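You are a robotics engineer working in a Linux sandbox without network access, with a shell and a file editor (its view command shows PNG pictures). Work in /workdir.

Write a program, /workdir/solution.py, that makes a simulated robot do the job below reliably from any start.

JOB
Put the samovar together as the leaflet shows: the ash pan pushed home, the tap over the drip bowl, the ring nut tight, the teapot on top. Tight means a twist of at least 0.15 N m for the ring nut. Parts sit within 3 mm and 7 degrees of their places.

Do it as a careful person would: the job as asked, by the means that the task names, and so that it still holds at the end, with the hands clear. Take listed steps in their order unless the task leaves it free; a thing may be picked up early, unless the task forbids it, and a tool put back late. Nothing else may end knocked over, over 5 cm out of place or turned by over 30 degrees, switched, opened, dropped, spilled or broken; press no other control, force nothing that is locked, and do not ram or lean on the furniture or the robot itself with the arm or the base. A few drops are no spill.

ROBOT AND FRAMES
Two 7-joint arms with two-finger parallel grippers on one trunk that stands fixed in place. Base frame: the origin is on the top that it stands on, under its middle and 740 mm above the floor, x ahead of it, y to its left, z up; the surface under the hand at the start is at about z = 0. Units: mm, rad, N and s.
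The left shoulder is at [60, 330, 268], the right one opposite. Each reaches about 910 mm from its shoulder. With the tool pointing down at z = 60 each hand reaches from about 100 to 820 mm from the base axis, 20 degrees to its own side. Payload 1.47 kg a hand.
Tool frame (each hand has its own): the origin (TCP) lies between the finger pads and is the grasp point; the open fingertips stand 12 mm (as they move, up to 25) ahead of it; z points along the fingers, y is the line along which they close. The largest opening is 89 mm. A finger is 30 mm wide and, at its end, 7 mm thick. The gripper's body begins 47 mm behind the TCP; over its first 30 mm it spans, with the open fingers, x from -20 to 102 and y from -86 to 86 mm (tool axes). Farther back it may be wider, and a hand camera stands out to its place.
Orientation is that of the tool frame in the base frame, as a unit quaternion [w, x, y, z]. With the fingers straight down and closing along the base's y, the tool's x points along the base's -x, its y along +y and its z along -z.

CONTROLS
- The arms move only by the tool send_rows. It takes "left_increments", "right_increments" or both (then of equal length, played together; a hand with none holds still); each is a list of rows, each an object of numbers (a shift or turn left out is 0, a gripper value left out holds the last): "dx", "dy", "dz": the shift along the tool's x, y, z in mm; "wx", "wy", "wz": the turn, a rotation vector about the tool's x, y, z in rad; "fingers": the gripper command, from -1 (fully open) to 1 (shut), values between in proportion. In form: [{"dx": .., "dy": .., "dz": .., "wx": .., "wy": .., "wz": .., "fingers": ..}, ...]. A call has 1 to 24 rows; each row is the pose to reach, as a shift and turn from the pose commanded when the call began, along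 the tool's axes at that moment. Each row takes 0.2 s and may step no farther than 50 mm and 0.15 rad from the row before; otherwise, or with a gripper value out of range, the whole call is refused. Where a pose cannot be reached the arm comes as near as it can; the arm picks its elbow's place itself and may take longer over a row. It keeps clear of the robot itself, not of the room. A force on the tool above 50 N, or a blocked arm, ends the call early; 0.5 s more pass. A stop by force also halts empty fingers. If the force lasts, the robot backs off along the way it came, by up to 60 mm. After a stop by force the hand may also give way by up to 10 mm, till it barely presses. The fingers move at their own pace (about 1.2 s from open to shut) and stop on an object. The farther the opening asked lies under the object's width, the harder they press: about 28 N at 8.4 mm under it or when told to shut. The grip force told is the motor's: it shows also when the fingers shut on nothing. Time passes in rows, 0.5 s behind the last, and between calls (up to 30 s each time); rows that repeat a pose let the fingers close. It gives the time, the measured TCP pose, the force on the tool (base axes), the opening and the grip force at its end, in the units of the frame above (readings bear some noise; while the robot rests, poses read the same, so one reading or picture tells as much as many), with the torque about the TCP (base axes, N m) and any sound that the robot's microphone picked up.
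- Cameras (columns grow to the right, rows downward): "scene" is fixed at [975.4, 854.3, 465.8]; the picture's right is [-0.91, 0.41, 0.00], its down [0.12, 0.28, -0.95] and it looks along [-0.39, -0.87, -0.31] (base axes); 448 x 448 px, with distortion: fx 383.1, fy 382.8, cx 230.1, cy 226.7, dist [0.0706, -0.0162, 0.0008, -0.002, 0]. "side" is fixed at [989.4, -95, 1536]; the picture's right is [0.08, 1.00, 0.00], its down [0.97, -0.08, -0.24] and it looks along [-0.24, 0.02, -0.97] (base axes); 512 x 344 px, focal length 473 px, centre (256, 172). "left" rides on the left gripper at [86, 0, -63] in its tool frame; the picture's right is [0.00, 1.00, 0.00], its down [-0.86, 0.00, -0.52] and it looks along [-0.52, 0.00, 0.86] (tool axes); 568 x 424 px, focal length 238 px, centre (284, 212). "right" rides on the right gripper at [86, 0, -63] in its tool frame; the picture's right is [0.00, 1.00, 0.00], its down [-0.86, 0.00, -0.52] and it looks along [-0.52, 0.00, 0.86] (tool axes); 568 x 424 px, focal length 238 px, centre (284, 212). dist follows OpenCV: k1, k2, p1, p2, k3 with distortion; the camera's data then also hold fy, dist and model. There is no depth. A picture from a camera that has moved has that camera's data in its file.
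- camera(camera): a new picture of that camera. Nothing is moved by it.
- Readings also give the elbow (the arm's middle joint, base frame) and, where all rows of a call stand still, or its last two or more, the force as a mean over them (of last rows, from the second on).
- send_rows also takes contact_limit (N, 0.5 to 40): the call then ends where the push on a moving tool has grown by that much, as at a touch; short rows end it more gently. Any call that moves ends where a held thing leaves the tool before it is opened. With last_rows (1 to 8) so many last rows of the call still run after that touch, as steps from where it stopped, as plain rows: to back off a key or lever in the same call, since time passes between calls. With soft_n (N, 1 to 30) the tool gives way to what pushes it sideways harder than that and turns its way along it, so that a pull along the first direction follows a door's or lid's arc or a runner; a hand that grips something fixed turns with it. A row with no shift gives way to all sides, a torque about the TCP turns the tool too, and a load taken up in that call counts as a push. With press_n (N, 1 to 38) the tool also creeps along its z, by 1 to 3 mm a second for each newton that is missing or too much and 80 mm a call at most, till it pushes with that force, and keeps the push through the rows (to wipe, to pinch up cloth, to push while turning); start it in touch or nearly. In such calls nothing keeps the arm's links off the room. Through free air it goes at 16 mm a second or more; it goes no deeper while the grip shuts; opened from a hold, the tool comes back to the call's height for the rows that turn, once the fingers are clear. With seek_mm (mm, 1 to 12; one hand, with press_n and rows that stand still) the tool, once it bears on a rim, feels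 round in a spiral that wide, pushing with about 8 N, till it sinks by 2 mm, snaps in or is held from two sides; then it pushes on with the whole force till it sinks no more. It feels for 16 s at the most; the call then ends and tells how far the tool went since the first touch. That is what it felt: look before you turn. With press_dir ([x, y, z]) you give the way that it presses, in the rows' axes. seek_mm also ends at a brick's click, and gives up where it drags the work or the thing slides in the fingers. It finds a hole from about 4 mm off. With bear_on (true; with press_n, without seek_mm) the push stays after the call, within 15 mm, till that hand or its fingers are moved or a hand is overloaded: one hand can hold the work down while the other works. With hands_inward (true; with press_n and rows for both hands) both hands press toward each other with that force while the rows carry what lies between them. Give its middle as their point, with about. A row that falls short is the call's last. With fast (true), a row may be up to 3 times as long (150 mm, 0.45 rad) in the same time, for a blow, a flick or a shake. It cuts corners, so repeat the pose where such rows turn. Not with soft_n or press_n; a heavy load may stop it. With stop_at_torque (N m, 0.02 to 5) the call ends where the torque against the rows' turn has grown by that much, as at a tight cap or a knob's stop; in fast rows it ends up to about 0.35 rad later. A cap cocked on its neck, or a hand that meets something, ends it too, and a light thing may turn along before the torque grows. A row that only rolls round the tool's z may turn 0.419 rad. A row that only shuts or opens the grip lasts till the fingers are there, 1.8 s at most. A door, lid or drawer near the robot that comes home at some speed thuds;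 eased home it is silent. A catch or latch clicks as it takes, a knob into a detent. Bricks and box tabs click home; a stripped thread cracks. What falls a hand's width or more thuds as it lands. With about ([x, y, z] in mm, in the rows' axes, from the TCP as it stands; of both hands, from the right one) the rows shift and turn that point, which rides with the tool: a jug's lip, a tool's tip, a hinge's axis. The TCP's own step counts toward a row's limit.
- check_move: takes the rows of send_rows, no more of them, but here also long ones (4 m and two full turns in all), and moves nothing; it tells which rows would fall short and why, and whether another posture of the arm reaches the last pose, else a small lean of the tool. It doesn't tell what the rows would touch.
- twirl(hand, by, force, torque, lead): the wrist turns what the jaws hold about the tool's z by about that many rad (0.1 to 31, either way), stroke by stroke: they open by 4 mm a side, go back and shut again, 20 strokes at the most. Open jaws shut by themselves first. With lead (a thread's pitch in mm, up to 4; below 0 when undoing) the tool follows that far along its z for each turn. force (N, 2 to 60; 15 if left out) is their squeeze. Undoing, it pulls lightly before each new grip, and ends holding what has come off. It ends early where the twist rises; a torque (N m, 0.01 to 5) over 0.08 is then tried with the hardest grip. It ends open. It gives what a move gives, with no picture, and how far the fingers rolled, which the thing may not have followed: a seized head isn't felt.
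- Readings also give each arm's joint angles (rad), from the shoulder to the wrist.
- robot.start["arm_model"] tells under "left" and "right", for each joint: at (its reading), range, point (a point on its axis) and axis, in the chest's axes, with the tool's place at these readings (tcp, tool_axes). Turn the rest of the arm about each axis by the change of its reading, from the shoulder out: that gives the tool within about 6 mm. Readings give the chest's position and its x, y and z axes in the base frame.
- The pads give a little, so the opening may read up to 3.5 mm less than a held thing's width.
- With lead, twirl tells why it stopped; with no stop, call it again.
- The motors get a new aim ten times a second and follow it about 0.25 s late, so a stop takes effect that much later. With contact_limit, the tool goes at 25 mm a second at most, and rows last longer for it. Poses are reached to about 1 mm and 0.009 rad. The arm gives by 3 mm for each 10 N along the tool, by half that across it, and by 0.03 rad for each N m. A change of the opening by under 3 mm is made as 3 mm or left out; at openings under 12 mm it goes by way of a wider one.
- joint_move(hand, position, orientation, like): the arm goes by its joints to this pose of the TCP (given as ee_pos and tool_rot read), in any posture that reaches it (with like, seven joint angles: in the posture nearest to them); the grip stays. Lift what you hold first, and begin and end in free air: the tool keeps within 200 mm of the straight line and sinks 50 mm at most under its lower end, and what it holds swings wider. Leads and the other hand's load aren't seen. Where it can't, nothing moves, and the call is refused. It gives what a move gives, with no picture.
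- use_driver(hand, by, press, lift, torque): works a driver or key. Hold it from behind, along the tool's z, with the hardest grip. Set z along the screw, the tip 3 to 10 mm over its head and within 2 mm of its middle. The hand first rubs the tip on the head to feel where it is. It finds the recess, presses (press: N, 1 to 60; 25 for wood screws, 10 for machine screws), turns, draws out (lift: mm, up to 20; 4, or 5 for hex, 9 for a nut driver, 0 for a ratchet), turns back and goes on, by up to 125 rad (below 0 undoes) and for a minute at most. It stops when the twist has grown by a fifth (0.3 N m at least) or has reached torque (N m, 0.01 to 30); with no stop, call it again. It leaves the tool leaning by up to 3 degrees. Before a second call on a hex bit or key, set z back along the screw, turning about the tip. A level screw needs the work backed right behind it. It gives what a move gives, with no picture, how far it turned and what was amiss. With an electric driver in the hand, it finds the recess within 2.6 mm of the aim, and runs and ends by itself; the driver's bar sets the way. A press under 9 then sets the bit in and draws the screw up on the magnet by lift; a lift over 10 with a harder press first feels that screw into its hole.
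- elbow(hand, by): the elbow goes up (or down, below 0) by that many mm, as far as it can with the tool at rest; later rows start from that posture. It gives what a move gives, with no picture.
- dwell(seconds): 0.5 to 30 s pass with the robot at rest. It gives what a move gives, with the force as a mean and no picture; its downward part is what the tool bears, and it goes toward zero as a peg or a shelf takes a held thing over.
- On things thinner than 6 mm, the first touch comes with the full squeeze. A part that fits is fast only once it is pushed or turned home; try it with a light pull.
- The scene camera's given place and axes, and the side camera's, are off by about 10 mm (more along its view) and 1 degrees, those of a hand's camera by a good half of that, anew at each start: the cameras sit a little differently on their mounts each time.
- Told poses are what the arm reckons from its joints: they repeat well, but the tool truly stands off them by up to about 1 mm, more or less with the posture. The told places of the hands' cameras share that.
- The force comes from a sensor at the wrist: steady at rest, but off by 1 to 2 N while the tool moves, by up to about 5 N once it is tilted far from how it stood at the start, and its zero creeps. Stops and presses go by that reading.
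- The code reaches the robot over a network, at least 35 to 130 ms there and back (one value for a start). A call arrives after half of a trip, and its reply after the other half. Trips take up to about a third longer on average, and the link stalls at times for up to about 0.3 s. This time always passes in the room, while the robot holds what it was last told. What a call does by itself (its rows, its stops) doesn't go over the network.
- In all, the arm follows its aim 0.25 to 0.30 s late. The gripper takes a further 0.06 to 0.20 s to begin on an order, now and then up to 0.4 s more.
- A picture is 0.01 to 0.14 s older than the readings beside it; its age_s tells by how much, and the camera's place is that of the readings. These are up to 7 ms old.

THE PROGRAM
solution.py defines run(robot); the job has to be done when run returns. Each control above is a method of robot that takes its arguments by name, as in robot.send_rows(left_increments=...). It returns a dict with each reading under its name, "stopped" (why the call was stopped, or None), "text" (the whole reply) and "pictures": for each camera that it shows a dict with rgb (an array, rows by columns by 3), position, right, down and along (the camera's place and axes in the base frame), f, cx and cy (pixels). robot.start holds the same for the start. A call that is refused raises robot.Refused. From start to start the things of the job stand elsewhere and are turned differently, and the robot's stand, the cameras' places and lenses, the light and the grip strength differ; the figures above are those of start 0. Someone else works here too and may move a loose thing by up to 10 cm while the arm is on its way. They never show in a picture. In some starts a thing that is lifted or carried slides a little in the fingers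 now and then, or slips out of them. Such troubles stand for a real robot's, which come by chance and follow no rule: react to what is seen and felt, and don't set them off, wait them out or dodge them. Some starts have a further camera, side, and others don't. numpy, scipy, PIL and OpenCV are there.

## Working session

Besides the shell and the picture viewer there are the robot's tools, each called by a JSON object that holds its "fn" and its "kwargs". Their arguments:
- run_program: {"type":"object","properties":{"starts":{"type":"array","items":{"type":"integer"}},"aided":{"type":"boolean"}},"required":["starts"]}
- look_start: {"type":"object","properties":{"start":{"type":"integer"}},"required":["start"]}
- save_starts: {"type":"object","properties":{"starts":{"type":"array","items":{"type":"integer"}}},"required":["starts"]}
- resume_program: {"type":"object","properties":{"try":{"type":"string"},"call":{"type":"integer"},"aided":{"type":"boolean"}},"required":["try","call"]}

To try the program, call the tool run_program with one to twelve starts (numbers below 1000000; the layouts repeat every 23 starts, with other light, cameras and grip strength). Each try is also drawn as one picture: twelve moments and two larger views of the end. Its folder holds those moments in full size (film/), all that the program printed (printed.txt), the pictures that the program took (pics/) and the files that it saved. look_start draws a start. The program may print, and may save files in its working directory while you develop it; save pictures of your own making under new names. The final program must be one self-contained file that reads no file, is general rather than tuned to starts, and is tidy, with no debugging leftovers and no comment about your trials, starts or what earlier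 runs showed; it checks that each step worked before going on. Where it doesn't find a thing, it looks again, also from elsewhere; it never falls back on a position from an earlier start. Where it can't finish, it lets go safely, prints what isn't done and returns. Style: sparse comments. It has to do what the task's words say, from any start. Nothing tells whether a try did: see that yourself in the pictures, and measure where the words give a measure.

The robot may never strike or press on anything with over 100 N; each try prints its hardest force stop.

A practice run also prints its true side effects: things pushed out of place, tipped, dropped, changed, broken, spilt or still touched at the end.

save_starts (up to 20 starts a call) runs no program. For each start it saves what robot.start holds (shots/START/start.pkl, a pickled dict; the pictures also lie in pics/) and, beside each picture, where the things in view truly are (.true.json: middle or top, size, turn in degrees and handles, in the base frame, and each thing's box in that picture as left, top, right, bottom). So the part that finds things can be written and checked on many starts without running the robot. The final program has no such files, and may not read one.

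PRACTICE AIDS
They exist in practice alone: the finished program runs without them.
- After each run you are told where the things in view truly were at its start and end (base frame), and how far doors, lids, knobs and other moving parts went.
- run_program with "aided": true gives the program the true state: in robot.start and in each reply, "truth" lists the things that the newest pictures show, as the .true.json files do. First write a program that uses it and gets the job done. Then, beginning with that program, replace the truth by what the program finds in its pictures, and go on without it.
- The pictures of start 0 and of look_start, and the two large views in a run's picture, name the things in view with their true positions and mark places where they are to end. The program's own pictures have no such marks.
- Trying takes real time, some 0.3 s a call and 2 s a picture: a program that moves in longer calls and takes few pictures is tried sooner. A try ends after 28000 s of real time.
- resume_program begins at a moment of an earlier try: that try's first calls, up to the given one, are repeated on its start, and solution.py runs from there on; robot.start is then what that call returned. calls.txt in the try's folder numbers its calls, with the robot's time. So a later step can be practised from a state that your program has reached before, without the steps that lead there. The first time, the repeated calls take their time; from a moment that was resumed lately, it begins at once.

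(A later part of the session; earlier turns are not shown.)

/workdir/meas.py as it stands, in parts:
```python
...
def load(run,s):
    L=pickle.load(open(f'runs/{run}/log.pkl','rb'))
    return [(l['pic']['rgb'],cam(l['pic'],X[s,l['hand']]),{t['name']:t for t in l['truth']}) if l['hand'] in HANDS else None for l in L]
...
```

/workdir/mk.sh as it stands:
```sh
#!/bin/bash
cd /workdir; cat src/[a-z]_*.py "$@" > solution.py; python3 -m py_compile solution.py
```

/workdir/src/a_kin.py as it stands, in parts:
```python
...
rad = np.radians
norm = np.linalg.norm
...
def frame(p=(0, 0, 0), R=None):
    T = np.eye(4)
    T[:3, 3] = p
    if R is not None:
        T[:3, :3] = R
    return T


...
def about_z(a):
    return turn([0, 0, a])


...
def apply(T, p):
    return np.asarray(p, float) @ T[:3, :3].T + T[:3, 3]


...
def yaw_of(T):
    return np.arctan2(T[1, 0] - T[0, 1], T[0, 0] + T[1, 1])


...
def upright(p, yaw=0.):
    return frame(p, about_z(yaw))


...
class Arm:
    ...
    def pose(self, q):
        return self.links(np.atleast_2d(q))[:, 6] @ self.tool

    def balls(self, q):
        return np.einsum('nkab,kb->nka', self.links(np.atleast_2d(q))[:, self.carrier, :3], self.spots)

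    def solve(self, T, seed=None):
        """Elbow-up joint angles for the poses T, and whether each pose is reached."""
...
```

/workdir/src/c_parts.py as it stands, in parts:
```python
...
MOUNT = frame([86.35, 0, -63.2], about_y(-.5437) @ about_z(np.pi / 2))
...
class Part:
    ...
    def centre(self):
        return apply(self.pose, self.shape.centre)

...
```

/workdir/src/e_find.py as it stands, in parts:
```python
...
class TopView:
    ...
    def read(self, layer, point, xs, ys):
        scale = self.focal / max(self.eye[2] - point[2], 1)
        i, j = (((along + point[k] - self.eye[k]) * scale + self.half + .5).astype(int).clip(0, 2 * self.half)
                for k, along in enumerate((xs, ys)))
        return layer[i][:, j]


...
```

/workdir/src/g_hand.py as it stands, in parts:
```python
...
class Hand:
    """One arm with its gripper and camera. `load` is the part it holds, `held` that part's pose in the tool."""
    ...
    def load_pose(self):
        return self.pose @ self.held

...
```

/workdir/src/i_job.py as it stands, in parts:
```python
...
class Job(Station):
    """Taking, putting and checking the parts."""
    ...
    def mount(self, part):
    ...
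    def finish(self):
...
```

```bash
cd /workdir; python3 - <<'E'
import json,pickle,cv2,numpy as np,glob
for f in ['side','scene']:
    t=json.load(open(f'shots/2/pics/000_{f}.true.json'))
    t=t if isinstance(t,list) else t.get('things',t)
    for x in t: print(f,{k:v for k,v in x.items() if k not in('box',)})
ims=[]
for i in range(8,16):
    d=pickle.load(open(f'runs/009_start1014/view{i}.pkl','rb')); ims.append(cv2.imdecode(d['png'],1)[...,::-1])
sc=cv2.imread('shots/2/pics/000_scene.png'); sd=cv2.imread('shots/2/pics/000_side.png')
a=cv2.resize(sc[130:330,60:330],(568,424),interpolation=cv2.INTER_CUBIC); b=cv2.resize(sd[40:260,40:335],(568,424),interpolation=cv2.INTER_CUBIC)
cv2.imwrite('v/l2.png',np.vstack([np.hstack([a,b]),np.hstack([ims[1],ims[3]])]))
cv2.imwrite('v/l2b.png',np.vstack([np.hstack([ims[2],ims[4]]),np.hstack([ims[5],ims[7]])]))
E
```

```text
side {'name': 'samovar base', 'centre': [643.0, -25.0, 140.0], 'size': [140.0, 195.0, 256.0], 'yaw': 90.0, 'tilt': 0, 'foot_top_z': [12.0, 268.0]}
side {'name': 'ash pan', 'centre': [686.0, 110.0, 29.0], 'size': [99.0, 68.0, 34.0], 'yaw': -174.0, 'tilt': 0, 'foot_top_z': [12.0, 46.0]}
side {'name': 'drip bowl', 'centre': [808.0, 73.0, 23.0], 'size': [58.0, 58.0, 32.0], 'yaw': 170.0, 'tilt': 27, 'foot_top_z': [-6.0, 52.0]}
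side {'name': 'sealing ring', 'centre': [475.0, 10.0, 16.0], 'size': [60.0, 60.0, 8.0], 'yaw': -103.0, 'tilt': 0, 'foot_top_z': [12.0, 20.0]}
side {'name': 'samovar tank', 'centre': [612.0, -225.0, 71.0], 'size': [214.0, 177.0, 118.0], 'yaw': 113.0, 'tilt': 0, 'foot_top_z': [12.0, 130.0]}
side {'name': 'tap key', 'centre': [771.0, -57.0, 38.0], 'size': [25.0, 16.0, 52.0], 'yaw': 41.0, 'tilt': 0, 'foot_top_z': [12.0, 64.0]}
side {'name': 'tank lid', 'centre': [540.0, 330.0, 27.0], 'size': [130.0, 130.0, 30.0], 'yaw': 90.0, 'tilt': 0, 'foot_top_z': [12.0, 42.0]}
side {'name': 'samovar crown', 'centre': [647.0, -555.0, 20.0], 'size': [76.0, 76.0, 40.0], 'yaw': 109.0, 'tilt': 0, 'foot_top_z': [0.0, 40.0]}
side {'name': 'small teapot', 'centre': [530.0, 161.0, 45.0], 'size': [152.0, 92.0, 66.0], 'yaw': 90.0, 'tilt': 0, 'foot_top_z': [12.0, 78.0]}
side {'name': 'tea infuser', 'centre': [669.0, 301.0, 35.0], 'size': [54.0, 54.0, 46.0], 'yaw': -65.0, 'tilt': 0, 'foot_top_z': [12.0, 58.0]}
side {'name': 'teapot lid', 'centre': [811.0, 294.0, 28.0], 'size': [54.0, 54.0, 43.0], 'yaw': -62.0, 'tilt': 27, 'foot_top_z': [-8.0, 64.0]}
side {'name': 'ring nut', 'centre': [694.0, -345.0, 21.0], 'size': [56.0, 56.0, 18.0], 'yaw': -95.0, 'tilt': 0, 'foot_top_z': [12.0, 30.0]}
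side {'name': 'samovar leaflet', 'centre': [556.0, -287.0, 108.0], 'size': [420.0, 193.0, 265.0], 'yaw': 139.0, 'tilt': 108, 'foot_top_z': [-33.0, 248.0]}
side {'name': 'dried mint box', 'centre': [330.0, 360.0, 9.0], 'size': [70.0, 45.0, 18.0], 'yaw': 175.0, 'tilt': 0, 'foot_top_z': [0.0, 18.0]}
side {'name': 'turkish delight box', 'centre': [336.0, 260.0, 11.0], 'size': [100.0, 52.0, 22.0], 'yaw': -174.0, 'tilt': 0, 'foot_top_z': [0.0, 22.0]}
side {'name': 'fruit leather pack', 'centre': [205.0, 280.0, 9.0], 'size': [85.0, 48.0, 18.0], 'yaw': 172.0, 'tilt': 0, 'foot_top_z': [0.0, 18.0]}
scene {'name': 'samovar base', 'centre': [643.0, -25.0, 140.0], 'size': [140.0, 195.0, 256.0], 'yaw': 90.0, 'tilt': 0, 'foot_top_z': [12.0, 268.0]}
scene {'name': 'ash pan', 'centre': [686.0, 110.0, 29.0], 'size': [99.0, 68.0, 34.0], 'yaw': -174.0, 'tilt': 0, 'foot_top_z': [12.0, 46.0]}
scene {'name': 'drip bowl', 'centre': [808.0, 73.0, 23.0], 'size': [58.0, 58.0, 32.0], 'yaw': 170.0, 'tilt': 27, 'foot_top_z': [-6.0, 52.0]}
scene {'name': 'sealing ring', 'centre': [475.0, 10.0, 16.0], 'size': [60.0, 60.0, 8.0], 'yaw': -103.0, 'tilt': 0, 'foot_top_z': [12.0, 20.0]}
scene {'name': 'samovar tank', 'centre': [612.0, -225.0, 71.0], 'size': [214.0, 177.0, 118.0], 'yaw': 113.0, 'tilt': 0, 'foot_top_z': [12.0, 130.0]}
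scene {'name': 'tap key', 'centre': [771.0, -57.0, 38.0], 'size': [25.0, 16.0, 52.0], 'yaw': 41.0, 'tilt': 0, 'foot_top_z': [12.0, 64.0]}
scene {'name': 'tank lid', 'centre': [540.0, 330.0, 27.0], 'size': [130.0, 130.0, 30.0], 'yaw': 90.0, 'tilt': 0, 'foot_top_z': [12.0, 42.0]}
scene {'name': 'samovar crown', 'centre': [647.0, -555.0, 20.0], 'size': [76.0, 76.0, 40.0], 'yaw': 109.0, 'tilt': 0, 'foot_top_z': [0.0, 40.0]}
scene {'name': 'small teapot', 'centre': [530.0, 161.0, 45.0], 'size': [152.0, 92.0, 66.0], 'yaw': 90.0, 'tilt': 0, 'foot_top_z': [12.0, 78.0]}
scene {'name': 'tea infuser', 'centre': [669.0, 301.0, 35.0], 'size': [54.0, 54.0, 46.0], 'yaw': -65.0, 'tilt': 0, 'foot_top_z': [12.0, 58.0]}
scene {'name': 'teapot lid', 'centre': [811.0, 294.0, 28.0], 'size': [54.0, 54.0, 43.0], 'yaw': -62.0, 'tilt': 27, 'foot_top_z': [-8.0, 64.0]}
scene {'name': 'ring nut', 'centre': [694.0, -345.0, 21.0], 'size': [56.0, 56.0, 18.0], 'yaw': -95.0, 'tilt': 0, 'foot_top_z': [12.0, 30.0]}
scene {'name': 'samovar leaflet', 'centre': [556.0, -287.0, 108.0], 'size': [420.0, 193.0, 265.0], 'yaw': 139.0, 'tilt': 108, 'foot_top_z': [-33.0, 248.0]}
scene {'name': 'dried mint box', 'centre': [330.0, 360.0, 9.0], 'size': [70.0, 45.0, 18.0], 'yaw': 175.0, 'tilt': 0, 'foot_top_z': [0.0, 18.0]}
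scene {'name': 'turkish delight box', 'centre': [336.0, 260.0, 11.0], 'size': [100.0, 52.0, 22.0], 'yaw': -174.0, 'tilt': 0, 'foot_top_z': [0.0, 22.0]}
scene {'name': 'fruit leather pack', 'centre': [205.0, 280.0, 9.0], 'size': [85.0, 48.0, 18.0], 'yaw': 172.0, 'tilt': 0, 'foot_top_z': [0.0, 18.0]}Traceback (most recent call last):
  File "<stdin>", line 8, in <module>
FileNotFoundError: [Errno 2] No such file or directory: 'runs/009_start1014/view14.pkl'
```

View /workdir/v/l2.png

```text
The path /workdir/v/l2.png does not exist. Please provide a valid path.
```

View /workdir/v/l2b.png

```text
The path /workdir/v/l2b.png does not exist. Please provide a valid path.
```

```bash
cd /workdir; ls runs/009_start1014 | head -30; python3 - <<'E'
import json,pickle,cv2,numpy as np,glob
ims=[]
for i in range(6,14):
    d=pickle.load(open(f'runs/009_start1014/view{i}.pkl','rb')); ims.append(cv2.imdecode(d['png'],1)[...,::-1]); print(i,d['hand'],d['pose'][:3,3].round())
sc=cv2.imread('shots/2/pics/000_scene.png'); sd=cv2.imread('shots/2/pics/000_side.png')
a=cv2.resize(sc[130:330,60:330],(568,424),interpolation=cv2.INTER_CUBIC); b=cv2.resize(sd[40:260,40:335],(568,424),interpolation=cv2.INTER_CUBIC)
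cv2.imwrite('v/l2.png',np.vstack([np.hstack([a,b]),np.hstack([ims[2],ims[3]])]))
cv2.imwrite('v/l2b.png',np.vstack([np.hstack([ims[4],ims[5]]),np.hstack([ims[6],ims[7]])]))
E
```

```text
calls.txt
film
film.png
log.txt
pics
printed.txt
solution.py
truth.pkl
view0.pkl
view1.pkl
view10.pkl
view11.pkl
view12.pkl
view13.pkl
view2.pkl
view3.pkl
view4.pkl
view5.pkl
view6.pkl
view7.pkl
view8.pkl
view9.pkl
6 left [492. 260. 325.]
7 right [381. -91. 372.]
8 right [ 492. -131.  376.]
9 right [ 470. -438.  398.]
10 right [ 583. -539.  326.]
11 right [ 632. -320.  318.]
12 right [631. -92. 318.]
13 right [ 492. -260.  324.]
```

View /workdir/v/l2.png

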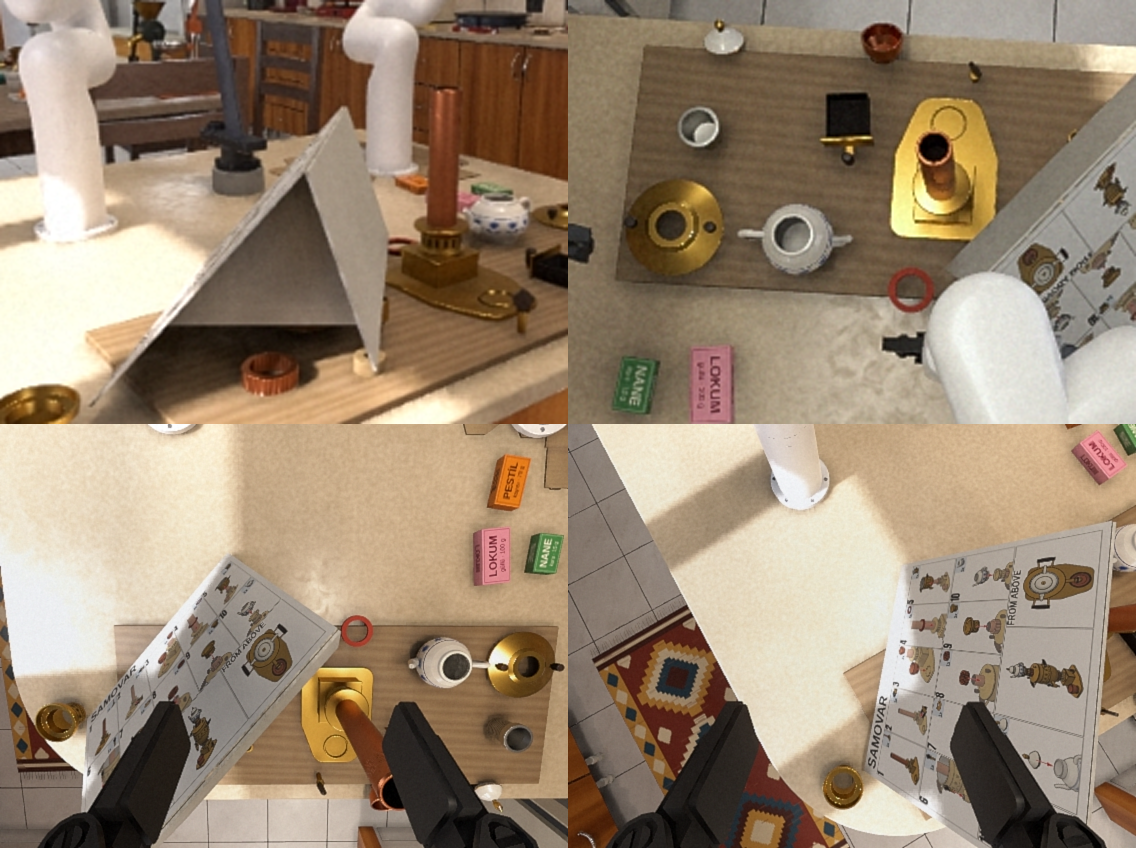

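View /workdir/v/l2b.png

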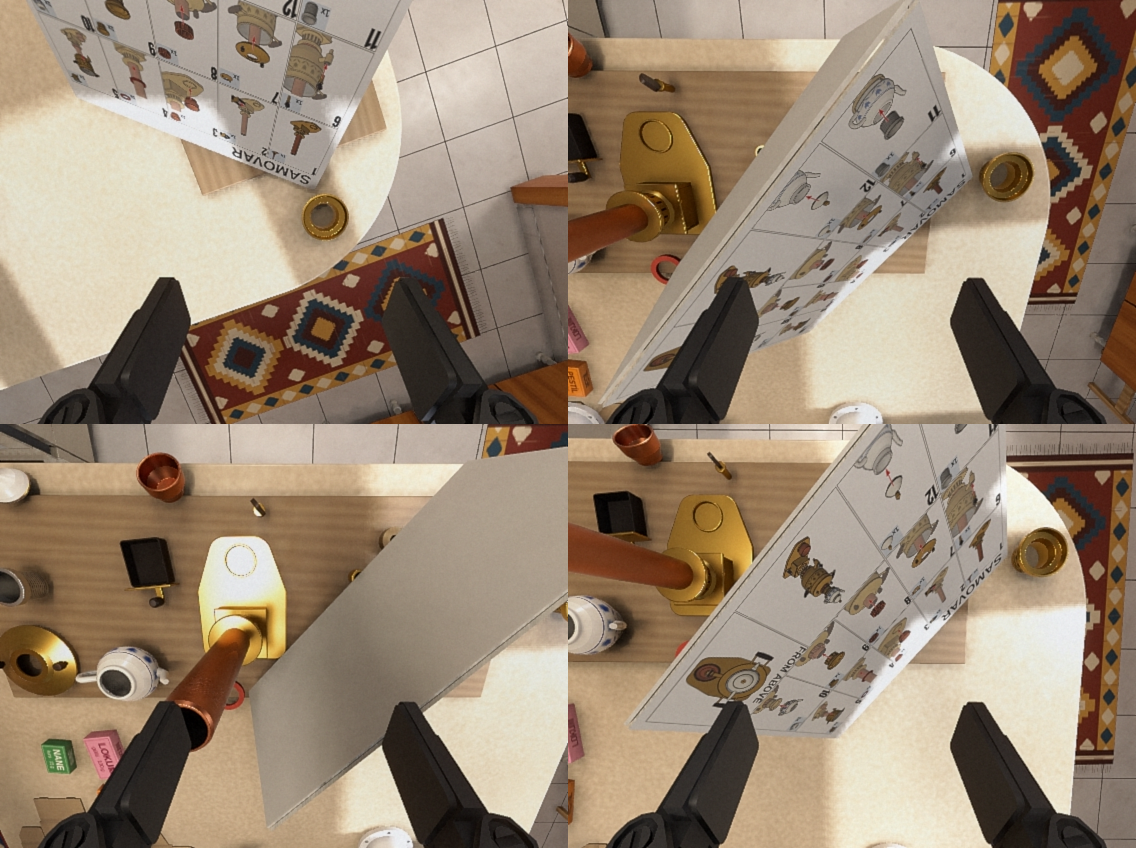

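```bash
cd /workdir; cat plan_test.py; cat offl.py | head -40; python3 - <<'E'
import json,glob,numpy as np
names=['samovar board','samovar base','ash pan','drip bowl','sealing ring','samovar tank','tap key','tank lid','ring nut','samovar crown','small teapot','tea infuser','teapot lid','samovar leaflet']
for n in range(23):
    T={}
    for f in glob.glob(f'shots/{n}/pics/*.true.json'):
        t=json.load(open(f)); t=t if isinstance(t,list) else t.get('things',t)
        for x in t: T[x['name']]=x
    o=np.array(T['turkish delight box']['centre'][:2])+[294,-285] if 'turkish delight box' in T else np.zeros(2)
    print(n,o.astype(int),' '.join('%d,%d/%d'%(*(T[k]['centre'][:2]-o),T[k]['yaw']) if k in T else '-' for k in names[1:]))
E
```

```text
exec(open('offl.py').read().replace("__name__=='__main__'","False"))
class H:
    def __init__(s,name,S):
        s.name=name; s.arm=Arm(S['arm_model'][name],frame(S['chest position'])); s.load=None; s.width=WIDEST
        s.pose=frame(s.arm.shoulder+[250,130*np.sign(s.arm.shoulder[1]),250],hand_axes(0,0)); s.q=s.arm.solve(s.pose)[0][0]
def setup(s):
    S=pickle.load(open(f'shots/{s}/start.pkl','rb')); T=truths(s)
    base,parts=make_parts(); board,leaflet,stand=make_fixtures()
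    d=T['turkish delight box']['centre']; board.pose=frame([d[0]+294,d[1]-285,0])
    for p in [base,leaflet]+parts:
        if TN[p.name][0] in T: p.pose=tpose(p.name,T[TN[p.name][0]],board.pose)
    if tilt_of(leaflet.pose)>.1: leaflet.pose=None
    hands=[H(h,S) for h in HANDS]; return Planner(hands,[board,leaflet,base]+parts),base,parts
def aside(P,p,wanted,base):
    takes=[P.takes(h,p) for h in P.hands]; old=p.pose
    for k,spot in zip(range(60),P.free_spots(p,P.things[0],base.pose[:3,3])):
        if P.transfer(p,spot,0*UP,takes):
            p.pose=spot
            if wanted(): return f'[{p.name[-6:]}->{spot[:2,3].round()},{np.degrees(yaw_of(spot)):.0f} k{k}]'
            p.pose=old
    return None
if __name__=='__main__':
  for s in map(int,sys.argv[1:]):
    P,base,parts=setup(s); out=[]; t0=time.time()
    for p in parts:
        if p.pose is None: out.append('?'); p.pose=p.home(); continue
        for n in range(5):
            r=P.transfer(p,*p.lead_in())
            if r: break
            loose=[q for q in parts if not q.placed and q is not p and q.pose is not None]
            test=(lambda:P.can_put(p)) if not P.can_put(p) else (lambda:P.can_take(p)) if not P.can_take(p) else None
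            if test is None: x=aside(P,p,lambda:P.transfer(p,*p.lead_in()),base)
            else:
                b=P.blockers(test,loose)
                def w(ign,t):
                    P.ignored=ign; r=t(); P.ignored=[]; return r
                if b: x=aside(P,b[0],lambda:w(b[1:],test),base)
                else: x=aside(P,base,lambda:w(loose,lambda:P.can_put(parts[0]) and P.can_put(parts[1])),base) if p is parts[0] else None
            out.append(x or 'STUCK')
            if not x: break
        if r and (p.name in('ash pan','sealing ring','tap key') ):
            G=r[2]; out.append(f"{p.name[-6:]}:{r[0].name[0]}{np.degrees(np.arctan2(G[2,0],-G[2,2])):.0f}")
        if not r: out.append(p.name+' FAIL')
        p.pose=p.home(); p.margin=1; p.placed=True
    print(s,' '.join(out),round(time.time()-t0),flush=True)
for f in('a_kin','b_geo','c_parts','d_see','f_plan'): exec(open(f'src/{f}.py').read())
import pickle,json,glob,sys,time
np.set_printoptions(precision=2,suppress=True,linewidth=170)
TN={'samovar base':('samovar base',(42.2,0,128)),'ash pan':('ash pan',(0,16.7,17)),'drip bowl':('drip bowl',(0,0,16)),'sealing ring':('sealing ring',(0,0,4)),'samovar tank':('samovar tank',(23,0,59)),'tap key':('tap key',(0,0,26)),'tank lid':('tank lid',(0,0,15)),'ring nut':('ring nut',(0,0,9)),'crown':('samovar crown',(0,0,20)),'teapot':('small teapot',(0,0,33)),'infuser':('tea infuser',(0,0,23)),'teapot lid':('teapot lid',(0,0,21.5)),'leaflet':('samovar leaflet',(0,0,132.5))}
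def truths(s):
    T={}
    for f in sorted(glob.glob(f'shots/{s}/pics/*.true.json')):
        for t in json.load(open(f))['things']: T[t['name']]=t
    return T
def tpose(name,t,board=None):
    c=np.array(t['centre'],float); d=0
    if board is not None and t['tilt']>2:
        l=apply(inv(board),c); d=(0 if l[0]>0 else np.pi) if abs(l[0])-165>abs(l[1])-430 else np.sign(l[1])*np.pi/2
    R=turn(rad(t['tilt'])*np.array([-np.sin(d),np.cos(d),0]))@about_z(rad(t['yaw']-90))
    return frame(c-R@TN[name][1],R)
0 [580 -75] 12,0/90 15,161/90 150,293/-70 167,-105/61 -67,-215/90 125,-390/-162 -147,366/81 176,-337/-93 -69,-383/16 -148,199/-89 155,204/125 41,259/-75 -296,-240/95
1 [ 580 -125] 13,0/90 147,304/-56 177,-48/-94 110,-135/90 -67,-215/90 82,-203/8 -127,365/-147 83,-365/-52 -92,-403/24 -151,98/-93 0,159/3 81,126/-17 -321,-221/85
2 [630 -25] 13,0/90 56,135/-174 178,98/170 -155,35/-103 -18,-200/113 141,-32/41 -90,355/90 64,-320/-95 17,-530/109 -100,186/90 39,326/-65 181,319/-62 -74,-262/139
3 [ 580 -125] 14,-10/90 25,131/104 158,168/66 91,-143/11 -66,-225/90 146,10/-66 -91,393/69 161,-296/66 -45,-478/-71 -98,176/90 73,327/6 181,333/161 -325,-243/95
4 [530 -75] 12,0/90 5,214/-89 -154,60/86 151,-232/29 -67,-215/90 158,39/-59 -114,384/-33 117,-348/168 -71,-428/62 -100,186/90 72,387/163 156,251/117 -295,-248/87
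5 [580 175] 12,0/90 30,161/-29 176,76/-7 161,-252/58 -67,-215/90 84,-190/-176 -125,370/-77 120,-390/136 -61,-398/58 -100,186/90 148,280/27 136,396/-30 -344,-226/98
6 [ 580 -125] 13,7/90 146,324/-88 75,152/113 158,-53/-179 -67,-208/90 53,-290/-153 -87,391/-56 177,-340/103 16,-398/-76 -157,165/163 -12,237/1 83,419/0 -354,-224/91
7 [ 580 -125] 13,0/90 15,162/90 175,154/-117 169,-94/51 -67,-215/90 -112,-63/-144 -34,399/-159 106,-344/176 -101,-402/30 -100,186/90 127,260/18 96,417/-163 -327,-254/80
8 [ 580 -125] 12,0/90 15,161/90 -160,15/97 75,-287/-13 -67,-215/90 97,-156/-115 -117,362/112 111,-417/12 -35,-410/88 -82,179/-94 113,418/-23 164,252/17 -346,-246/89
9 [ 580 -175] 12,0/90 15,161/90 -154,10/49 170,19/-126 -14,-216/-13 140,-219/-97 -147,413/21 119,-403/134 -59,-457/133 -142,204/-4 145,301/72 26,305/-166 -268,-317/82
10 [ 530 -175] 13,0/90 28,142/-180 147,169/-124 171,3/-57 -67,-215/90 91,-410/-6 -145,397/-157 152,-238/43 -7,-464/-114 -116,168/-179 141,281/134 24,298/153 -270,-260/90
11 [ 530 -175] 13,0/90 15,162/90 135,361/130 173,22/-127 -67,-215/90 54,-220/103 -145,355/167 74,-326/-155 -9,-445/-106 -126,158/-22 26,408/-98 149,235/-76 -296,-241/92
12 [ 530 -125] 12,0/90 15,161/90 155,86/-176 99,-411/147 -67,-215/90 148,-16/-6 -130,382/-132 147,-171/6 0,-426/83 -146,216/176 73,315/138 138,415/-149 -294,-223/85
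13 [ 580 -175] 13,0/90 15,162/90 162,-21/88 143,-134/21 -67,-215/90 52,-218/-118 -115,352/81 114,-359/152 -81,-429/-19 -158,83/102 75,274/94 112,390/178 -314,-248/96
14 [530 -75] -27,-8/-82 54,154/12 177,176/31 140,-164/161 -67,-215/90 122,-247/149 -127,348/-11 160,-378/104 0,-451/74 -116,199/178 50,280/90 113,358/-143 -296,-242/90
15 [ 530 -175] 19,4/90 57,195/16 158,244/-86 93,-123/-63 -61,-211/90 126,-243/-136 -86,405/-133 152,-397/122 -2,-381/90 -105,163/178 57,345/85 163,361/102 -299,-245/86
16 [530 -75] 24,-5/89 55,132/9 169,133/101 166,-100/85 -61,-219/89 -146,-2/-133 -103,375/103 89,-326/-57 -50,-410/73 -95,147/-2 133,273/-93 143,410/-126 -296,-255/92
17 [580 -75] 13,0/90 16,146/-113 155,278/-149 151,-385/-60 -67,-215/90 145,-69/-46 -90,355/90 58,-418/-59 -101,-411/-153 -100,186/90 159,46/12 112,416/174 -318,-256/85
18 [ 580 -125] 117,-80/-1 15,162/90 151,379/-129 -159,8/11 -67,-215/90 60,-249/94 -90,355/90 161,-245/38 -55,-426/133 -91,145/93 96,115/-92 127,289/9 -317,-228/90
19 [ 530 -175] -42,8/-98 15,162/90 154,135/-42 162,-18/96 -67,-215/90 153,47/-14 -122,419/-178 133,-125/-83 -3,-454/145 -100,186/90 50,280/90 12,396/-125 -284,-250/89
20 [530 -75] -51,15/89 15,161/90 142,119/-23 171,-104/-116 -36,-209/92 171,-34/-146 -90,355/90 169,-391/70 -9,-420/-1 -84,198/92 157,245/-87 80,413/-93 -299,-242/93
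21 [ 630 -175] 16,2/90 32,183/143 152,381/137 142,-132/156 -62,-213/90 161,-214/83 -116,403/-74 88,-324/159 -54,-389/123 -98,187/90 34,324/-163 160,190/-44 -336,-256/92
22 [ 580 -125] 18,4/91 43,153/137 56,373/13 141,-114/-9 -60,-212/91 169,-213/123 -125,362/76 101,-383/78 0,-466/3 -135,179/29 25,275/-179 182,262/-143 -324,-258/100
```

```bash
cd /workdir; cat > dry.py <<'E'
"""Kinematic dry run on made-up layouts, with perfect perception."""
import glob,pickle,sys,time,types
for f in sorted(glob.glob('src/[a-z]_*.py')): exec(open(f).read())
np.set_printoptions(precision=0,suppress=True,linewidth=200)
S=pickle.load(open('shots/0/start.pkl','rb'))
NOM={'samovar base':(13,0,42.2,0),'ash pan':(15,162,0,16.7),'drip bowl':(110,140,0,0),'sealing ring':(110,-135,0,0),'samovar tank':(-67,-215,23,0),'tap key':(108,-222,0,0),'tank lid':(-90,355,0,0),'ring nut':(110,-340,0,0),'crown':(-50,-420,0,0),'teapot':(-100,186,0,0),'infuser':(50,280,0,0),'teapot lid':(110,340,0,0)}
REACH={'drip bowl':260,'sealing ring':250,'tap key':250,'ring nut':130,'ash pan':170,'infuser':160,'teapot lid':150,'samovar base':130}
def layout(job,seed):
    rng=np.random.default_rng(seed)
    B=job.board.pose=frame([rng.choice([530,580,580,630]),rng.choice([-175,-175,-125,-125,-75,-75,-25,175]),0])
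    job.stand.pose=B@frame(job.stand.at); job.unseen.pose=None
    job.leaflet.pose=B@upright((-320+rng.uniform(-30,35),-243+rng.uniform(-20,20),0),rad(rng.uniform(-10,10)))
    P=[job.base]+job.parts
    def at(p,x,y,yaw):
        R=about_z(yaw); off=abs(x)>182 or abs(y)>445
        return B@frame(np.array([x,y,0 if off else 12])-R@[*NOM[p.name][2:],0],R)
    for p in P: p.pose=at(p,*NOM[p.name][:2],0)
    def free(p,T):
        a=apply(T,p.balls[:,:3])[:,:2]
        for o in P+[job.leaflet,job.stand]:
            if o is p or (o is job.stand and p.name=='tap key'): continue
            h=cv2.convexHull(apply(o.pose,o.balls[:,:3])[:,:2].astype(np.float32))
            if max(cv2.pointPolygonTest(h,(float(u),float(v)),True) for u,v in cv2.convexHull(a.astype(np.float32))[:,0])>-18 or norm((o.centre()-apply(T,p.shape.centre))[:2])<p.shape.radius: return False
        return True
    for p in [P[i] for i in rng.permutation(len(P))]+[job.base]*(seed%2):
        big=p.shape.radius>100
        for _ in range(25 if not big else 6 if p is not job.base or seed%2==0 else 80):
            r=REACH.get(p.name,100); x,y=np.array(NOM[p.name][:2])+rng.uniform(-r,r,2)
            if abs(x)>(120 if big else 158) or abs(y)>(480 if p.name=='crown' else 420): continue
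            T=at(p,x,y,rng.uniform(-np.pi,np.pi))
            if free(p,T): p.pose=T; break
class R:
    start=S
    class Refused(Exception): pass
OUT=[]; CUR=[None]
def jump(s,q): s.q=q; s.pose=s.arm.pose(q)[0]; return True
def move(s,T,pace=20,**k):
    q,ok=s.arm.solve(T,s.q)
    if not ok[0]: OUT.append('unreach')
    s.q,s.pose=q[0],T; return True
def grip(s,w):
    p=s.load or CUR[0]; s.width=max(w,p.width-1.5) if p else w
Hand.jump,Hand.move,Hand.grip=jump,move,grip
Hand.look=lambda s:types.SimpleNamespace(eye=apply(s.pose,MOUNT[:3,3]))
Hand.twirl=Hand.resists=lambda *a:True
Job.settle=lambda s,p,v,st:(st,.6 if v else 0)
Job.refit=lambda s,p,v,give=None,start=None,**k:(p.pose if start is None else start,.6 if v else 0)
def check_load(s,h,v): h.load.pose=h.load_pose()
Job.check_load=check_load; Job.sight=lambda *a:np.eye(4); Job.own_edges=lambda *a:1
def search(s,p): p.lost=False
Job.search=search; Job.survey=lambda s:None
def wrap_(name,before=None):
    f=getattr(Job,name)
    def g(s,*a):
        if before: before(s,*a)
        try: return f(s,*a)
        except Setback as e:
            if name=='mount': OUT.append(f'<{a[0].name}: {e}>')
            raise
        finally:
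            if name in('grasp','tighten'): CUR[0]=None
            if name=='set_aside': a[0].pose=upright([*a[0].pose[:2,3],12],yaw_of(a[0].pose))
    setattr(Job,name,g)
wrap_('grasp',lambda s,p,*a:CUR.__setitem__(0,p)); wrap_('tighten',lambda s,p:CUR.__setitem__(0,p)); wrap_('mount')
wrap_('set_aside',lambda s,p,w:OUT.append('M:'+p.name.split()[-1]))
_vo=Job.views_of
def views_of(s,p,*a):
    v=_vo(s,p,*a)
    if len(v)<2: OUT.append(f'views{len(v)}:{p.name}')
    return v
Job.views_of=views_of
def make(seed):
    job=Job(R); 
    for h in job.hands: jump(h,h.rest)
    layout(job,seed); return job
def one(seed):
    job=make(seed); OUT.clear(); t=time.time(); b=job.base.pose.copy(); ok='ok'
    try:
        for p in job.parts:
            for k in range(3):
                try: job.mount(p); break
                except Setback:
                    if k==2: raise
        job.finish()
    except Setback: ok='FAIL'
    print(seed,ok,b[:2,3],'%.0f'%np.degrees(yaw_of(b)),' '.join(OUT),round(time.time()-t),flush=True)
if __name__=='__main__':
    for seed in eval(sys.argv[1]): one(seed)
E
export OMP_NUM_THREADS=1 OPENBLAS_NUM_THREADS=1; timeout 500 python3 dry.py "range(0,6)" > o1.txt 2>&1 & timeout 500 python3 dry.py "range(6,12)" > o2.txt 2>&1; wait; cat o1.txt o2.txt
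```

```text
0 FAIL [601. -75.] 0 M:teapot <ash pan: the ash pan is out of reach> <ash pan: the ash pan is out of reach> <ash pan: the ash pan is out of reach> 8
1 ok [551. -75.] 0 M:teapot 49
2 ok [ 601. -125.] 0  43
3 FAIL [ 727. -114.] -176 <ring nut: the ring nut is out of reach> <ring nut: the ring nut is out of reach> <ring nut: the ring nut is out of reach> 19
4 ok [456. 176.] -2 M:teapot 44
5 ok [551. -25.] 0  43
6 ok [551. -75.] 0 <tap key: no clear way for the arm> 48
7 ok [585. -90.] 66 M:pan 42
8 ok [ 551. -125.] 0 M:pan 49
9 ok [551. -25.] 0 M:teapot 42
10 ok [601. 175.] 0  35
11 ok [ 467. -247.] 86 M:base M:tank 71
```

```bash
cd /workdir; ./mk.sh devtail.py; export OMP_NUM_THREADS=1 OPENBLAS_NUM_THREADS=1; nohup nice -n 19 python3 dry.py "range(12,200)" > o1.txt 2>&1 &
```

```text
(no output)
```

{"fn": "run_program", "kwargs": {"starts": [5018,5021,5025,5026,5027,5030,5031,5035], "aided": true}}

```text
start 5018: the program ran to its end; ended at 870 s after 459 calls; force stops 0; side effects: none; picture: runs/020_start5018/film.png
truly, at the start (base frame, mm): samovar base middle [543.0, -75.0, 140.0], turned 90.0 degrees; ash pan middle [535.0, 139.0, 29.0], turned -89.0 degrees; drip bowl middle [376.0, -15.0, 28.0], turned 86.0 degrees; sealing ring middle [681.0, -307.0, 16.0], turned 29.0 degrees; samovar tank middle [463.0, -290.0, 71.0], turned 90.0 degrees; tap key middle [688.0, -36.0, 38.0], turned -59.0 degrees; tank lid middle [416.0, 309.0, 27.0], turned -33.0 degrees; samovar crown middle [459.0, -503.0, 32.0], turned 62.0 degrees; small teapot middle [430.0, 111.0, 45.0], turned 90.0 degrees; tea infuser middle [602.0, 312.0, 35.0], turned 163.0 degrees; teapot lid middle [686.0, 176.0, 34.0], turned 117.0 degrees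; ring nut middle [647.0, -423.0, 21.0], turned 168.0 degrees; samovar board middle [530.0, -75.0, 14.0], turned 90.0 degrees; samovar leaflet middle [235.0, -322.0, 133.0], turned 87.0 degrees; turkish delight box middle [236.0, 210.0, 11.0], turned -174.0 degrees; dried mint box middle [230.0, 310.0, 9.0], turned 175.0 degrees
truly, at the end (base frame, mm): samovar base middle [543.0, -75.0, 140.0], turned 90.0 degrees; ash pan middle [500.0, -55.0, 37.0], turned 90.0 degrees; drip bowl middle [605.0, -74.0, 36.0], turned -139.0 degrees; sealing ring middle [499.0, -74.0, 96.0], turned 78.0 degrees; samovar tank middle [523.0, -75.0, 159.0], turned 91.0 degrees; tap key middle [600.0, -73.0, 149.0], turned -91.0 degrees; tank lid middle [501.0, -75.0, 227.0], turned -89.0 degrees; samovar crown middle [501.0, -74.0, 272.0], turned 165.0 degrees; small teapot middle [502.0, -73.0, 317.0], turned 90.0 degrees; tea infuser middle [503.0, -73.0, 337.0], turned 149.0 degrees; teapot lid middle [504.0, -74.0, 375.0], turned 88.0 degrees; ring nut middle [500.0, -75.0, 243.0], turned -150.0 degrees
truly, parts that move: big cooker oven dial turns from 0 (shut) to 260 (open) degrees: 0 at the start, 0 to 0 on the way, 0 at the end

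start 5021: the program ran to its end; ended at 782 s after 415 calls; force stops 0; side effects: none; picture: runs/020_start5021/film.png
truly, at the start (base frame, mm): samovar base middle [593.0, -125.0, 140.0], turned 90.0 degrees; ash pan middle [595.0, 37.0, 29.0], turned 90.0 degrees; drip bowl middle [755.0, 29.0, 24.0], turned -117.0 degrees; sealing ring middle [749.0, -219.0, 15.0], turned 51.0 degrees; samovar tank middle [513.0, -340.0, 71.0], turned 90.0 degrees; tap key middle [468.0, -188.0, 38.0], turned -144.0 degrees; tank lid middle [546.0, 274.0, 27.0], turned -159.0 degrees; samovar crown middle [479.0, -527.0, 32.0], turned 30.0 degrees; small teapot middle [480.0, 61.0, 45.0], turned 90.0 degrees; tea infuser middle [707.0, 135.0, 35.0], turned 18.0 degrees; teapot lid middle [676.0, 292.0, 34.0], turned -163.0 degrees; ring nut middle [686.0, -469.0, 21.0], turned 176.0 degrees; turkish delight box middle [286.0, 160.0, 11.0], turned -174.0 degrees; dried mint box middle [280.0, 260.0, 9.0], turned 175.0 degrees; fruit leather pack middle [155.0, 180.0, 9.0], turned 172.0 degrees; samovar leaflet middle [253.0, -379.0, 133.0], turned 80.0 degrees
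truly, at the end (base frame, mm): samovar base middle [593.0, -125.0, 140.0], turned 90.0 degrees; ash pan middle [550.0, -105.0, 37.0], turned 90.0 degrees; drip bowl middle [654.0, -125.0, 36.0], turned 165.0 degrees; sealing ring middle [550.0, -125.0, 96.0], turned 61.0 degrees; samovar tank middle [573.0, -126.0, 159.0], turned 88.0 degrees; tap key middle [651.0, -128.0, 149.0], turned -92.0 degrees; tank lid middle [550.0, -125.0, 227.0], turned 89.0 degrees; samovar crown middle [551.0, -124.0, 272.0], turned 90.0 degrees; small teapot middle [552.0, -123.0, 317.0], turned 90.0 degrees; tea infuser middle [552.0, -124.0, 337.0], turned 48.0 degrees; teapot lid middle [551.0, -125.0, 375.0], turned 76.0 degrees; ring nut middle [550.0, -125.0, 243.0], turned -136.0 degrees; samovar leaflet middle [253.0, -379.0, 133.0], turned 80.0 degrees
truly, parts that move: big cooker oven dial turns from 0 (shut) to 260 (open) degrees: 0 at the start, 0 to 0 on the way, 0 at the end

start 5025: the program ran to its end; ended at 888 s after 461 calls; force stops 0; side effects: none; picture: runs/020_start5025/film.png
truly, at the start (base frame, mm): samovar base middle [542.0, -175.0, 140.0], turned 90.0 degrees; ash pan middle [545.0, -14.0, 29.0], turned 90.0 degrees; drip bowl middle [665.0, 186.0, 28.0], turned 130.0 degrees; sealing ring middle [703.0, -153.0, 14.0], turned -127.0 degrees; samovar tank middle [463.0, -390.0, 71.0], turned 90.0 degrees; tap key middle [584.0, -395.0, 38.0], turned 103.0 degrees; tank lid middle [385.0, 180.0, 27.0], turned 167.0 degrees; samovar crown middle [521.0, -620.0, 28.0], turned -106.0 degrees; small teapot middle [404.0, -17.0, 45.0], turned -22.0 degrees; tea infuser middle [556.0, 233.0, 35.0], turned -98.0 degrees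; teapot lid middle [679.0, 60.0, 34.0], turned -76.0 degrees; ring nut middle [604.0, -501.0, 21.0], turned -155.0 degrees; samovar leaflet middle [234.0, -416.0, 133.0], turned 92.0 degrees; turkish delight box middle [236.0, 110.0, 11.0], turned -174.0 degrees; samovar board middle [530.0, -175.0, 14.0], turned 90.0 degrees; dried mint box middle [230.0, 210.0, 9.0], turned 175.0 degrees
truly, at the end (base frame, mm): samovar base middle [543.0, -175.0, 140.0], turned 90.0 degrees; ash pan middle [499.0, -156.0, 37.0], turned 90.0 degrees; drip bowl middle [604.0, -175.0, 36.0], turned -61.0 degrees; sealing ring middle [499.0, -175.0, 96.0], turned -156.0 degrees; samovar tank middle [523.0, -175.0, 159.0], turned 89.0 degrees; tap key middle [601.0, -177.0, 149.0], turned 99.0 degrees; tank lid middle [501.0, -175.0, 227.0], turned 89.0 degrees; samovar crown middle [501.0, -175.0, 272.0], turned -1.0 degrees; small teapot middle [501.0, -174.0, 317.0], turned 89.0 degrees; tea infuser middle [500.0, -175.0, 337.0], turned -128.0 degrees; teapot lid middle [500.0, -175.0, 375.0], turned -152.0 degrees; ring nut middle [500.0, -175.0, 243.0], turned -98.0 degrees; samovar leaflet middle [234.0, -416.0, 133.0], turned 92.0 degrees
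truly, parts that move: big cooker oven dial turns from 0 (shut) to 260 (open) degrees: 0 at the start, 0 to 0 on the way, 0 at the end

start 5026: the program ran to its end; ended at 785 s after 401 calls; force stops 0; side effects: none; picture: runs/020_start5026/film.png
truly, at the start (base frame, mm): samovar base middle [543.0, -125.0, 140.0], turned 90.0 degrees; ash pan middle [545.0, 37.0, 29.0], turned 90.0 degrees; drip bowl middle [685.0, -39.0, 28.0], turned -176.0 degrees; sealing ring middle [629.0, -536.0, 16.0], turned 147.0 degrees; samovar tank middle [463.0, -340.0, 71.0], turned 90.0 degrees; tap key middle [678.0, -141.0, 38.0], turned -6.0 degrees; tank lid middle [400.0, 257.0, 27.0], turned -132.0 degrees; samovar crown middle [530.0, -551.0, 32.0], turned 83.0 degrees; small teapot middle [384.0, 91.0, 45.0], turned 176.0 degrees; tea infuser middle [603.0, 190.0, 35.0], turned 138.0 degrees; teapot lid middle [668.0, 290.0, 34.0], turned -149.0 degrees; ring nut middle [677.0, -296.0, 21.0], turned 6.0 degrees; samovar leaflet middle [237.0, -348.0, 133.0], turned 85.0 degrees; turkish delight box middle [236.0, 160.0, 11.0], turned -174.0 degrees; dried mint box middle [230.0, 260.0, 9.0], turned 175.0 degrees; fruit leather pack middle [105.0, 180.0, 9.0], turned 172.0 degrees
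truly, at the end (base frame, mm): samovar base middle [542.0, -125.0, 140.0], turned 90.0 degrees; ash pan middle [500.0, -105.0, 37.0], turned 90.0 degrees; drip bowl middle [604.0, -125.0, 36.0], turned 109.0 degrees; sealing ring middle [500.0, -126.0, 96.0], turned -166.0 degrees; samovar tank middle [522.0, -125.0, 159.0], turned 91.0 degrees; tap key middle [600.0, -124.0, 149.0], turned 91.0 degrees; tank lid middle [500.0, -125.0, 227.0], turned -89.0 degrees; samovar crown middle [500.0, -125.0, 272.0], turned 143.0 degrees; small teapot middle [500.0, -123.0, 317.0], turned 89.0 degrees; tea infuser middle [500.0, -123.0, 337.0], turned 123.0 degrees; teapot lid middle [500.0, -123.0, 375.0], turned 105.0 degrees; ring nut middle [500.0, -125.0, 243.0], turned -12.0 degrees
truly, parts that move: big cooker oven dial turns from 0 (shut) to 260 (open) degrees: 0 at the start, 0 to 0 on the way, 0 at the end

start 5027: the program ran to its end; ended at 824 s after 429 calls; force stops 0; side effects: none; picture: runs/020_start5027/film.png
truly, at the start (base frame, mm): samovar base middle [592.0, -175.0, 140.0], turned 90.0 degrees; ash pan middle [595.0, -14.0, 29.0], turned 90.0 degrees; drip bowl middle [742.0, -196.0, 28.0], turned 88.0 degrees; sealing ring middle [723.0, -309.0, 16.0], turned 21.0 degrees; samovar tank middle [513.0, -390.0, 71.0], turned 90.0 degrees; tap key middle [632.0, -393.0, 38.0], turned -118.0 degrees; tank lid middle [465.0, 177.0, 27.0], turned 81.0 degrees; samovar crown middle [499.0, -604.0, 32.0], turned -19.0 degrees; small teapot middle [422.0, -92.0, 45.0], turned 102.0 degrees; tea infuser middle [655.0, 99.0, 35.0], turned 94.0 degrees; teapot lid middle [692.0, 215.0, 34.0], turned 178.0 degrees;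 ring nut middle [694.0, -534.0, 21.0], turned 152.0 degrees; samovar leaflet middle [266.0, -423.0, 133.0], turned 96.0 degrees; turkish delight box middle [286.0, 110.0, 11.0], turned -174.0 degrees; dried mint box middle [280.0, 210.0, 9.0], turned 175.0 degrees; samovar board middle [580.0, -175.0, 14.0], turned 90.0 degrees
truly, at the end (base frame, mm): samovar base middle [593.0, -175.0, 140.0], turned 90.0 degrees; ash pan middle [550.0, -155.0, 37.0], turned 90.0 degrees; drip bowl middle [656.0, -175.0, 36.0], turned -167.0 degrees; sealing ring middle [550.0, -176.0, 96.0], turned 23.0 degrees; samovar tank middle [573.0, -175.0, 159.0], turned 91.0 degrees; tap key middle [650.0, -173.0, 149.0], turned -92.0 degrees; tank lid middle [551.0, -175.0, 227.0], turned 92.0 degrees; samovar crown middle [550.0, -175.0, 272.0], turned 27.0 degrees; small teapot middle [550.0, -173.0, 317.0], turned 90.0 degrees; tea infuser middle [550.0, -174.0, 337.0], turned 80.0 degrees; teapot lid middle [550.0, -173.0, 375.0], turned 43.0 degrees; ring nut middle [550.0, -175.0, 243.0], turned -156.0 degrees; samovar leaflet middle [266.0, -423.0, 133.0], turned 96.0 degrees

start 5030: the program ran to its end; ended at 886 s after 476 calls; force stops 0; side effects: none; picture: runs/020_start5030/film.png
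truly, at the start (base frame, mm): samovar base middle [554.0, -80.0, 140.0], turned 89.0 degrees; ash pan middle [585.0, 57.0, 29.0], turned 9.0 degrees; drip bowl middle [699.0, 58.0, 28.0], turned 101.0 degrees; sealing ring middle [696.0, -175.0, 16.0], turned 85.0 degrees; samovar tank middle [469.0, -294.0, 71.0], turned 89.0 degrees; tap key middle [384.0, -77.0, 38.0], turned -133.0 degrees; tank lid middle [427.0, 300.0, 27.0], turned 103.0 degrees; samovar crown middle [480.0, -485.0, 32.0], turned 73.0 degrees; small teapot middle [435.0, 72.0, 45.0], turned -2.0 degrees; tea infuser middle [663.0, 198.0, 35.0], turned -93.0 degrees; teapot lid middle [673.0, 335.0, 34.0], turned -126.0 degrees; ring nut middle [619.0, -401.0, 21.0], turned -57.0 degrees; samovar leaflet middle [234.0, -330.0, 133.0], turned 92.0 degrees; samovar board middle [542.0, -80.0, 14.0], turned 89.0 degrees; turkish delight box middle [236.0, 210.0, 11.0], turned -174.0 degrees; dried mint box middle [230.0, 310.0, 9.0], turned 175.0 degrees
truly, at the end (base frame, mm): samovar base middle [554.0, -79.0, 140.0], turned 90.0 degrees; ash pan middle [512.0, -59.0, 37.0], turned 90.0 degrees; drip bowl middle [616.0, -80.0, 36.0], turned 11.0 degrees; sealing ring middle [511.0, -78.0, 96.0], turned 114.0 degrees; samovar tank middle [533.0, -78.0, 159.0], turned 91.0 degrees; tap key middle [611.0, -76.0, 149.0], turned -88.0 degrees; tank lid middle [511.0, -78.0, 227.0], turned -88.0 degrees; samovar crown middle [512.0, -79.0, 272.0], turned 117.0 degrees; small teapot middle [513.0, -78.0, 317.0], turned 90.0 degrees; tea infuser middle [512.0, -78.0, 337.0], turned -122.0 degrees; teapot lid middle [513.0, -78.0, 375.0], turned -171.0 degrees; ring nut middle [511.0, -79.0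, 243.0], turned -30.0 degrees
truly, parts that move: big cooker oven dial turns from 0 (shut) to 260 (open) degrees: 0 at the start, 0 to 0 on the way, 0 at the end

start 5031: the program ran to its end; ended at 857 s after 459 calls; force stops 0; side effects: none; picture: runs/020_start5031/film.png
truly, at the start (base frame, mm): samovar base middle [592.0, -75.0, 140.0], turned 90.0 degrees; ash pan middle [596.0, 71.0, 29.0], turned -113.0 degrees; drip bowl middle [735.0, 203.0, 28.0], turned -149.0 degrees; sealing ring middle [731.0, -460.0, 16.0], turned -60.0 degrees; samovar tank middle [513.0, -290.0, 71.0], turned 90.0 degrees; tap key middle [725.0, -144.0, 38.0], turned -46.0 degrees; tank lid middle [490.0, 280.0, 27.0], turned 90.0 degrees; samovar crown middle [479.0, -486.0, 32.0], turned -153.0 degrees; small teapot middle [480.0, 111.0, 45.0], turned 90.0 degrees; tea infuser middle [739.0, -29.0, 35.0], turned 12.0 degrees; teapot lid middle [692.0, 341.0, 34.0], turned 174.0 degrees; ring nut middle [638.0, -493.0, 21.0], turned -59.0 degrees; samovar leaflet middle [262.0, -331.0, 133.0], turned 85.0 degrees; turkish delight box middle [286.0, 210.0, 11.0], turned -174.0 degrees; samovar board middle [580.0, -75.0, 14.0], turned 90.0 degrees; dried mint box middle [280.0, 310.0, 9.0], turned 175.0 degrees
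truly, at the end (base frame, mm): samovar base middle [592.0, -75.0, 140.0], turned 90.0 degrees; ash pan middle [549.0, -56.0, 37.0], turned 90.0 degrees; drip bowl middle [654.0, -75.0, 36.0], turned 120.0 degrees; sealing ring middle [550.0, -75.0, 96.0], turned -13.0 degrees; samovar tank middle [572.0, -75.0, 159.0], turned 90.0 degrees; tap key middle [650.0, -74.0, 149.0], turned -90.0 degrees; tank lid middle [549.0, -75.0, 227.0], turned -91.0 degrees; samovar crown middle [550.0, -75.0, 272.0], turned -108.0 degrees; small teapot middle [549.0, -73.0, 317.0], turned 90.0 degrees; tea infuser middle [550.0, -74.0, 337.0], turned 26.0 degrees; teapot lid middle [549.0, -74.0, 375.0], turned 69.0 degrees; ring nut middle [550.0, -75.0, 243.0], turned -12.0 degrees
truly, parts that move: big cooker oven dial turns from 0 (shut) to 260 (open) degrees: 0 at the start, 0 to 0 on the way, 0 at the end

start 5035: the program ran to its end; ended at 819 s after 434 calls; force stops 0; side effects: none; picture: runs/020_start5035/film.png
truly, at the start (base frame, mm): samovar base middle [646.0, -173.0, 140.0], turned 90.0 degrees; ash pan middle [662.0, 8.0, 29.0], turned 143.0 degrees; drip bowl middle [782.0, 206.0, 28.0], turned 137.0 degrees; sealing ring middle [772.0, -307.0, 16.0], turned 156.0 degrees; samovar tank middle [568.0, -388.0, 71.0], turned 90.0 degrees; tap key middle [791.0, -389.0, 38.0], turned 83.0 degrees; tank lid middle [514.0, 228.0, 27.0], turned -74.0 degrees; samovar crown middle [576.0, -564.0, 32.0], turned 123.0 degrees; small teapot middle [532.0, 12.0, 45.0], turned 90.0 degrees; tea infuser middle [664.0, 149.0, 35.0], turned -163.0 degrees; teapot lid middle [790.0, 15.0, 34.0], turned -44.0 degrees; ring nut middle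 [718.0, -499.0, 21.0], turned 159.0 degrees; turkish delight box middle [336.0, 110.0, 11.0], turned -174.0 degrees; dried mint box middle [330.0, 210.0, 9.0], turned 175.0 degrees; fruit leather pack middle [205.0, 130.0, 9.0], turned 172.0 degrees; samovar leaflet middle [294.0, -431.0, 133.0], turned 92.0 degrees
truly, at the end (base frame, mm): samovar base middle [646.0, -173.0, 140.0], turned 90.0 degrees; ash pan middle [603.0, -153.0, 37.0], turned 90.0 degrees; drip bowl middle [708.0, -172.0, 36.0], turned 95.0 degrees; sealing ring middle [604.0, -174.0, 96.0], turned -156.0 degrees; samovar tank middle [626.0, -174.0, 159.0], turned 90.0 degrees; tap key middle [703.0, -174.0, 149.0], turned 90.0 degrees; tank lid middle [604.0, -172.0, 227.0], turned -90.0 degrees; samovar crown middle [605.0, -173.0, 272.0], turned 169.0 degrees; small teapot middle [605.0, -172.0, 317.0], turned 90.0 degrees; tea infuser middle [605.0, -172.0, 337.0], turned -178.0 degrees; teapot lid middle [605.0, -172.0, 375.0], turned -58.0 degrees; ring nut middle [604.0, -173.0, 243.0], turned -156.0 degrees; samovar leaflet middle [294.0, -431.0, 133.0], turned 92.0 degrees
```

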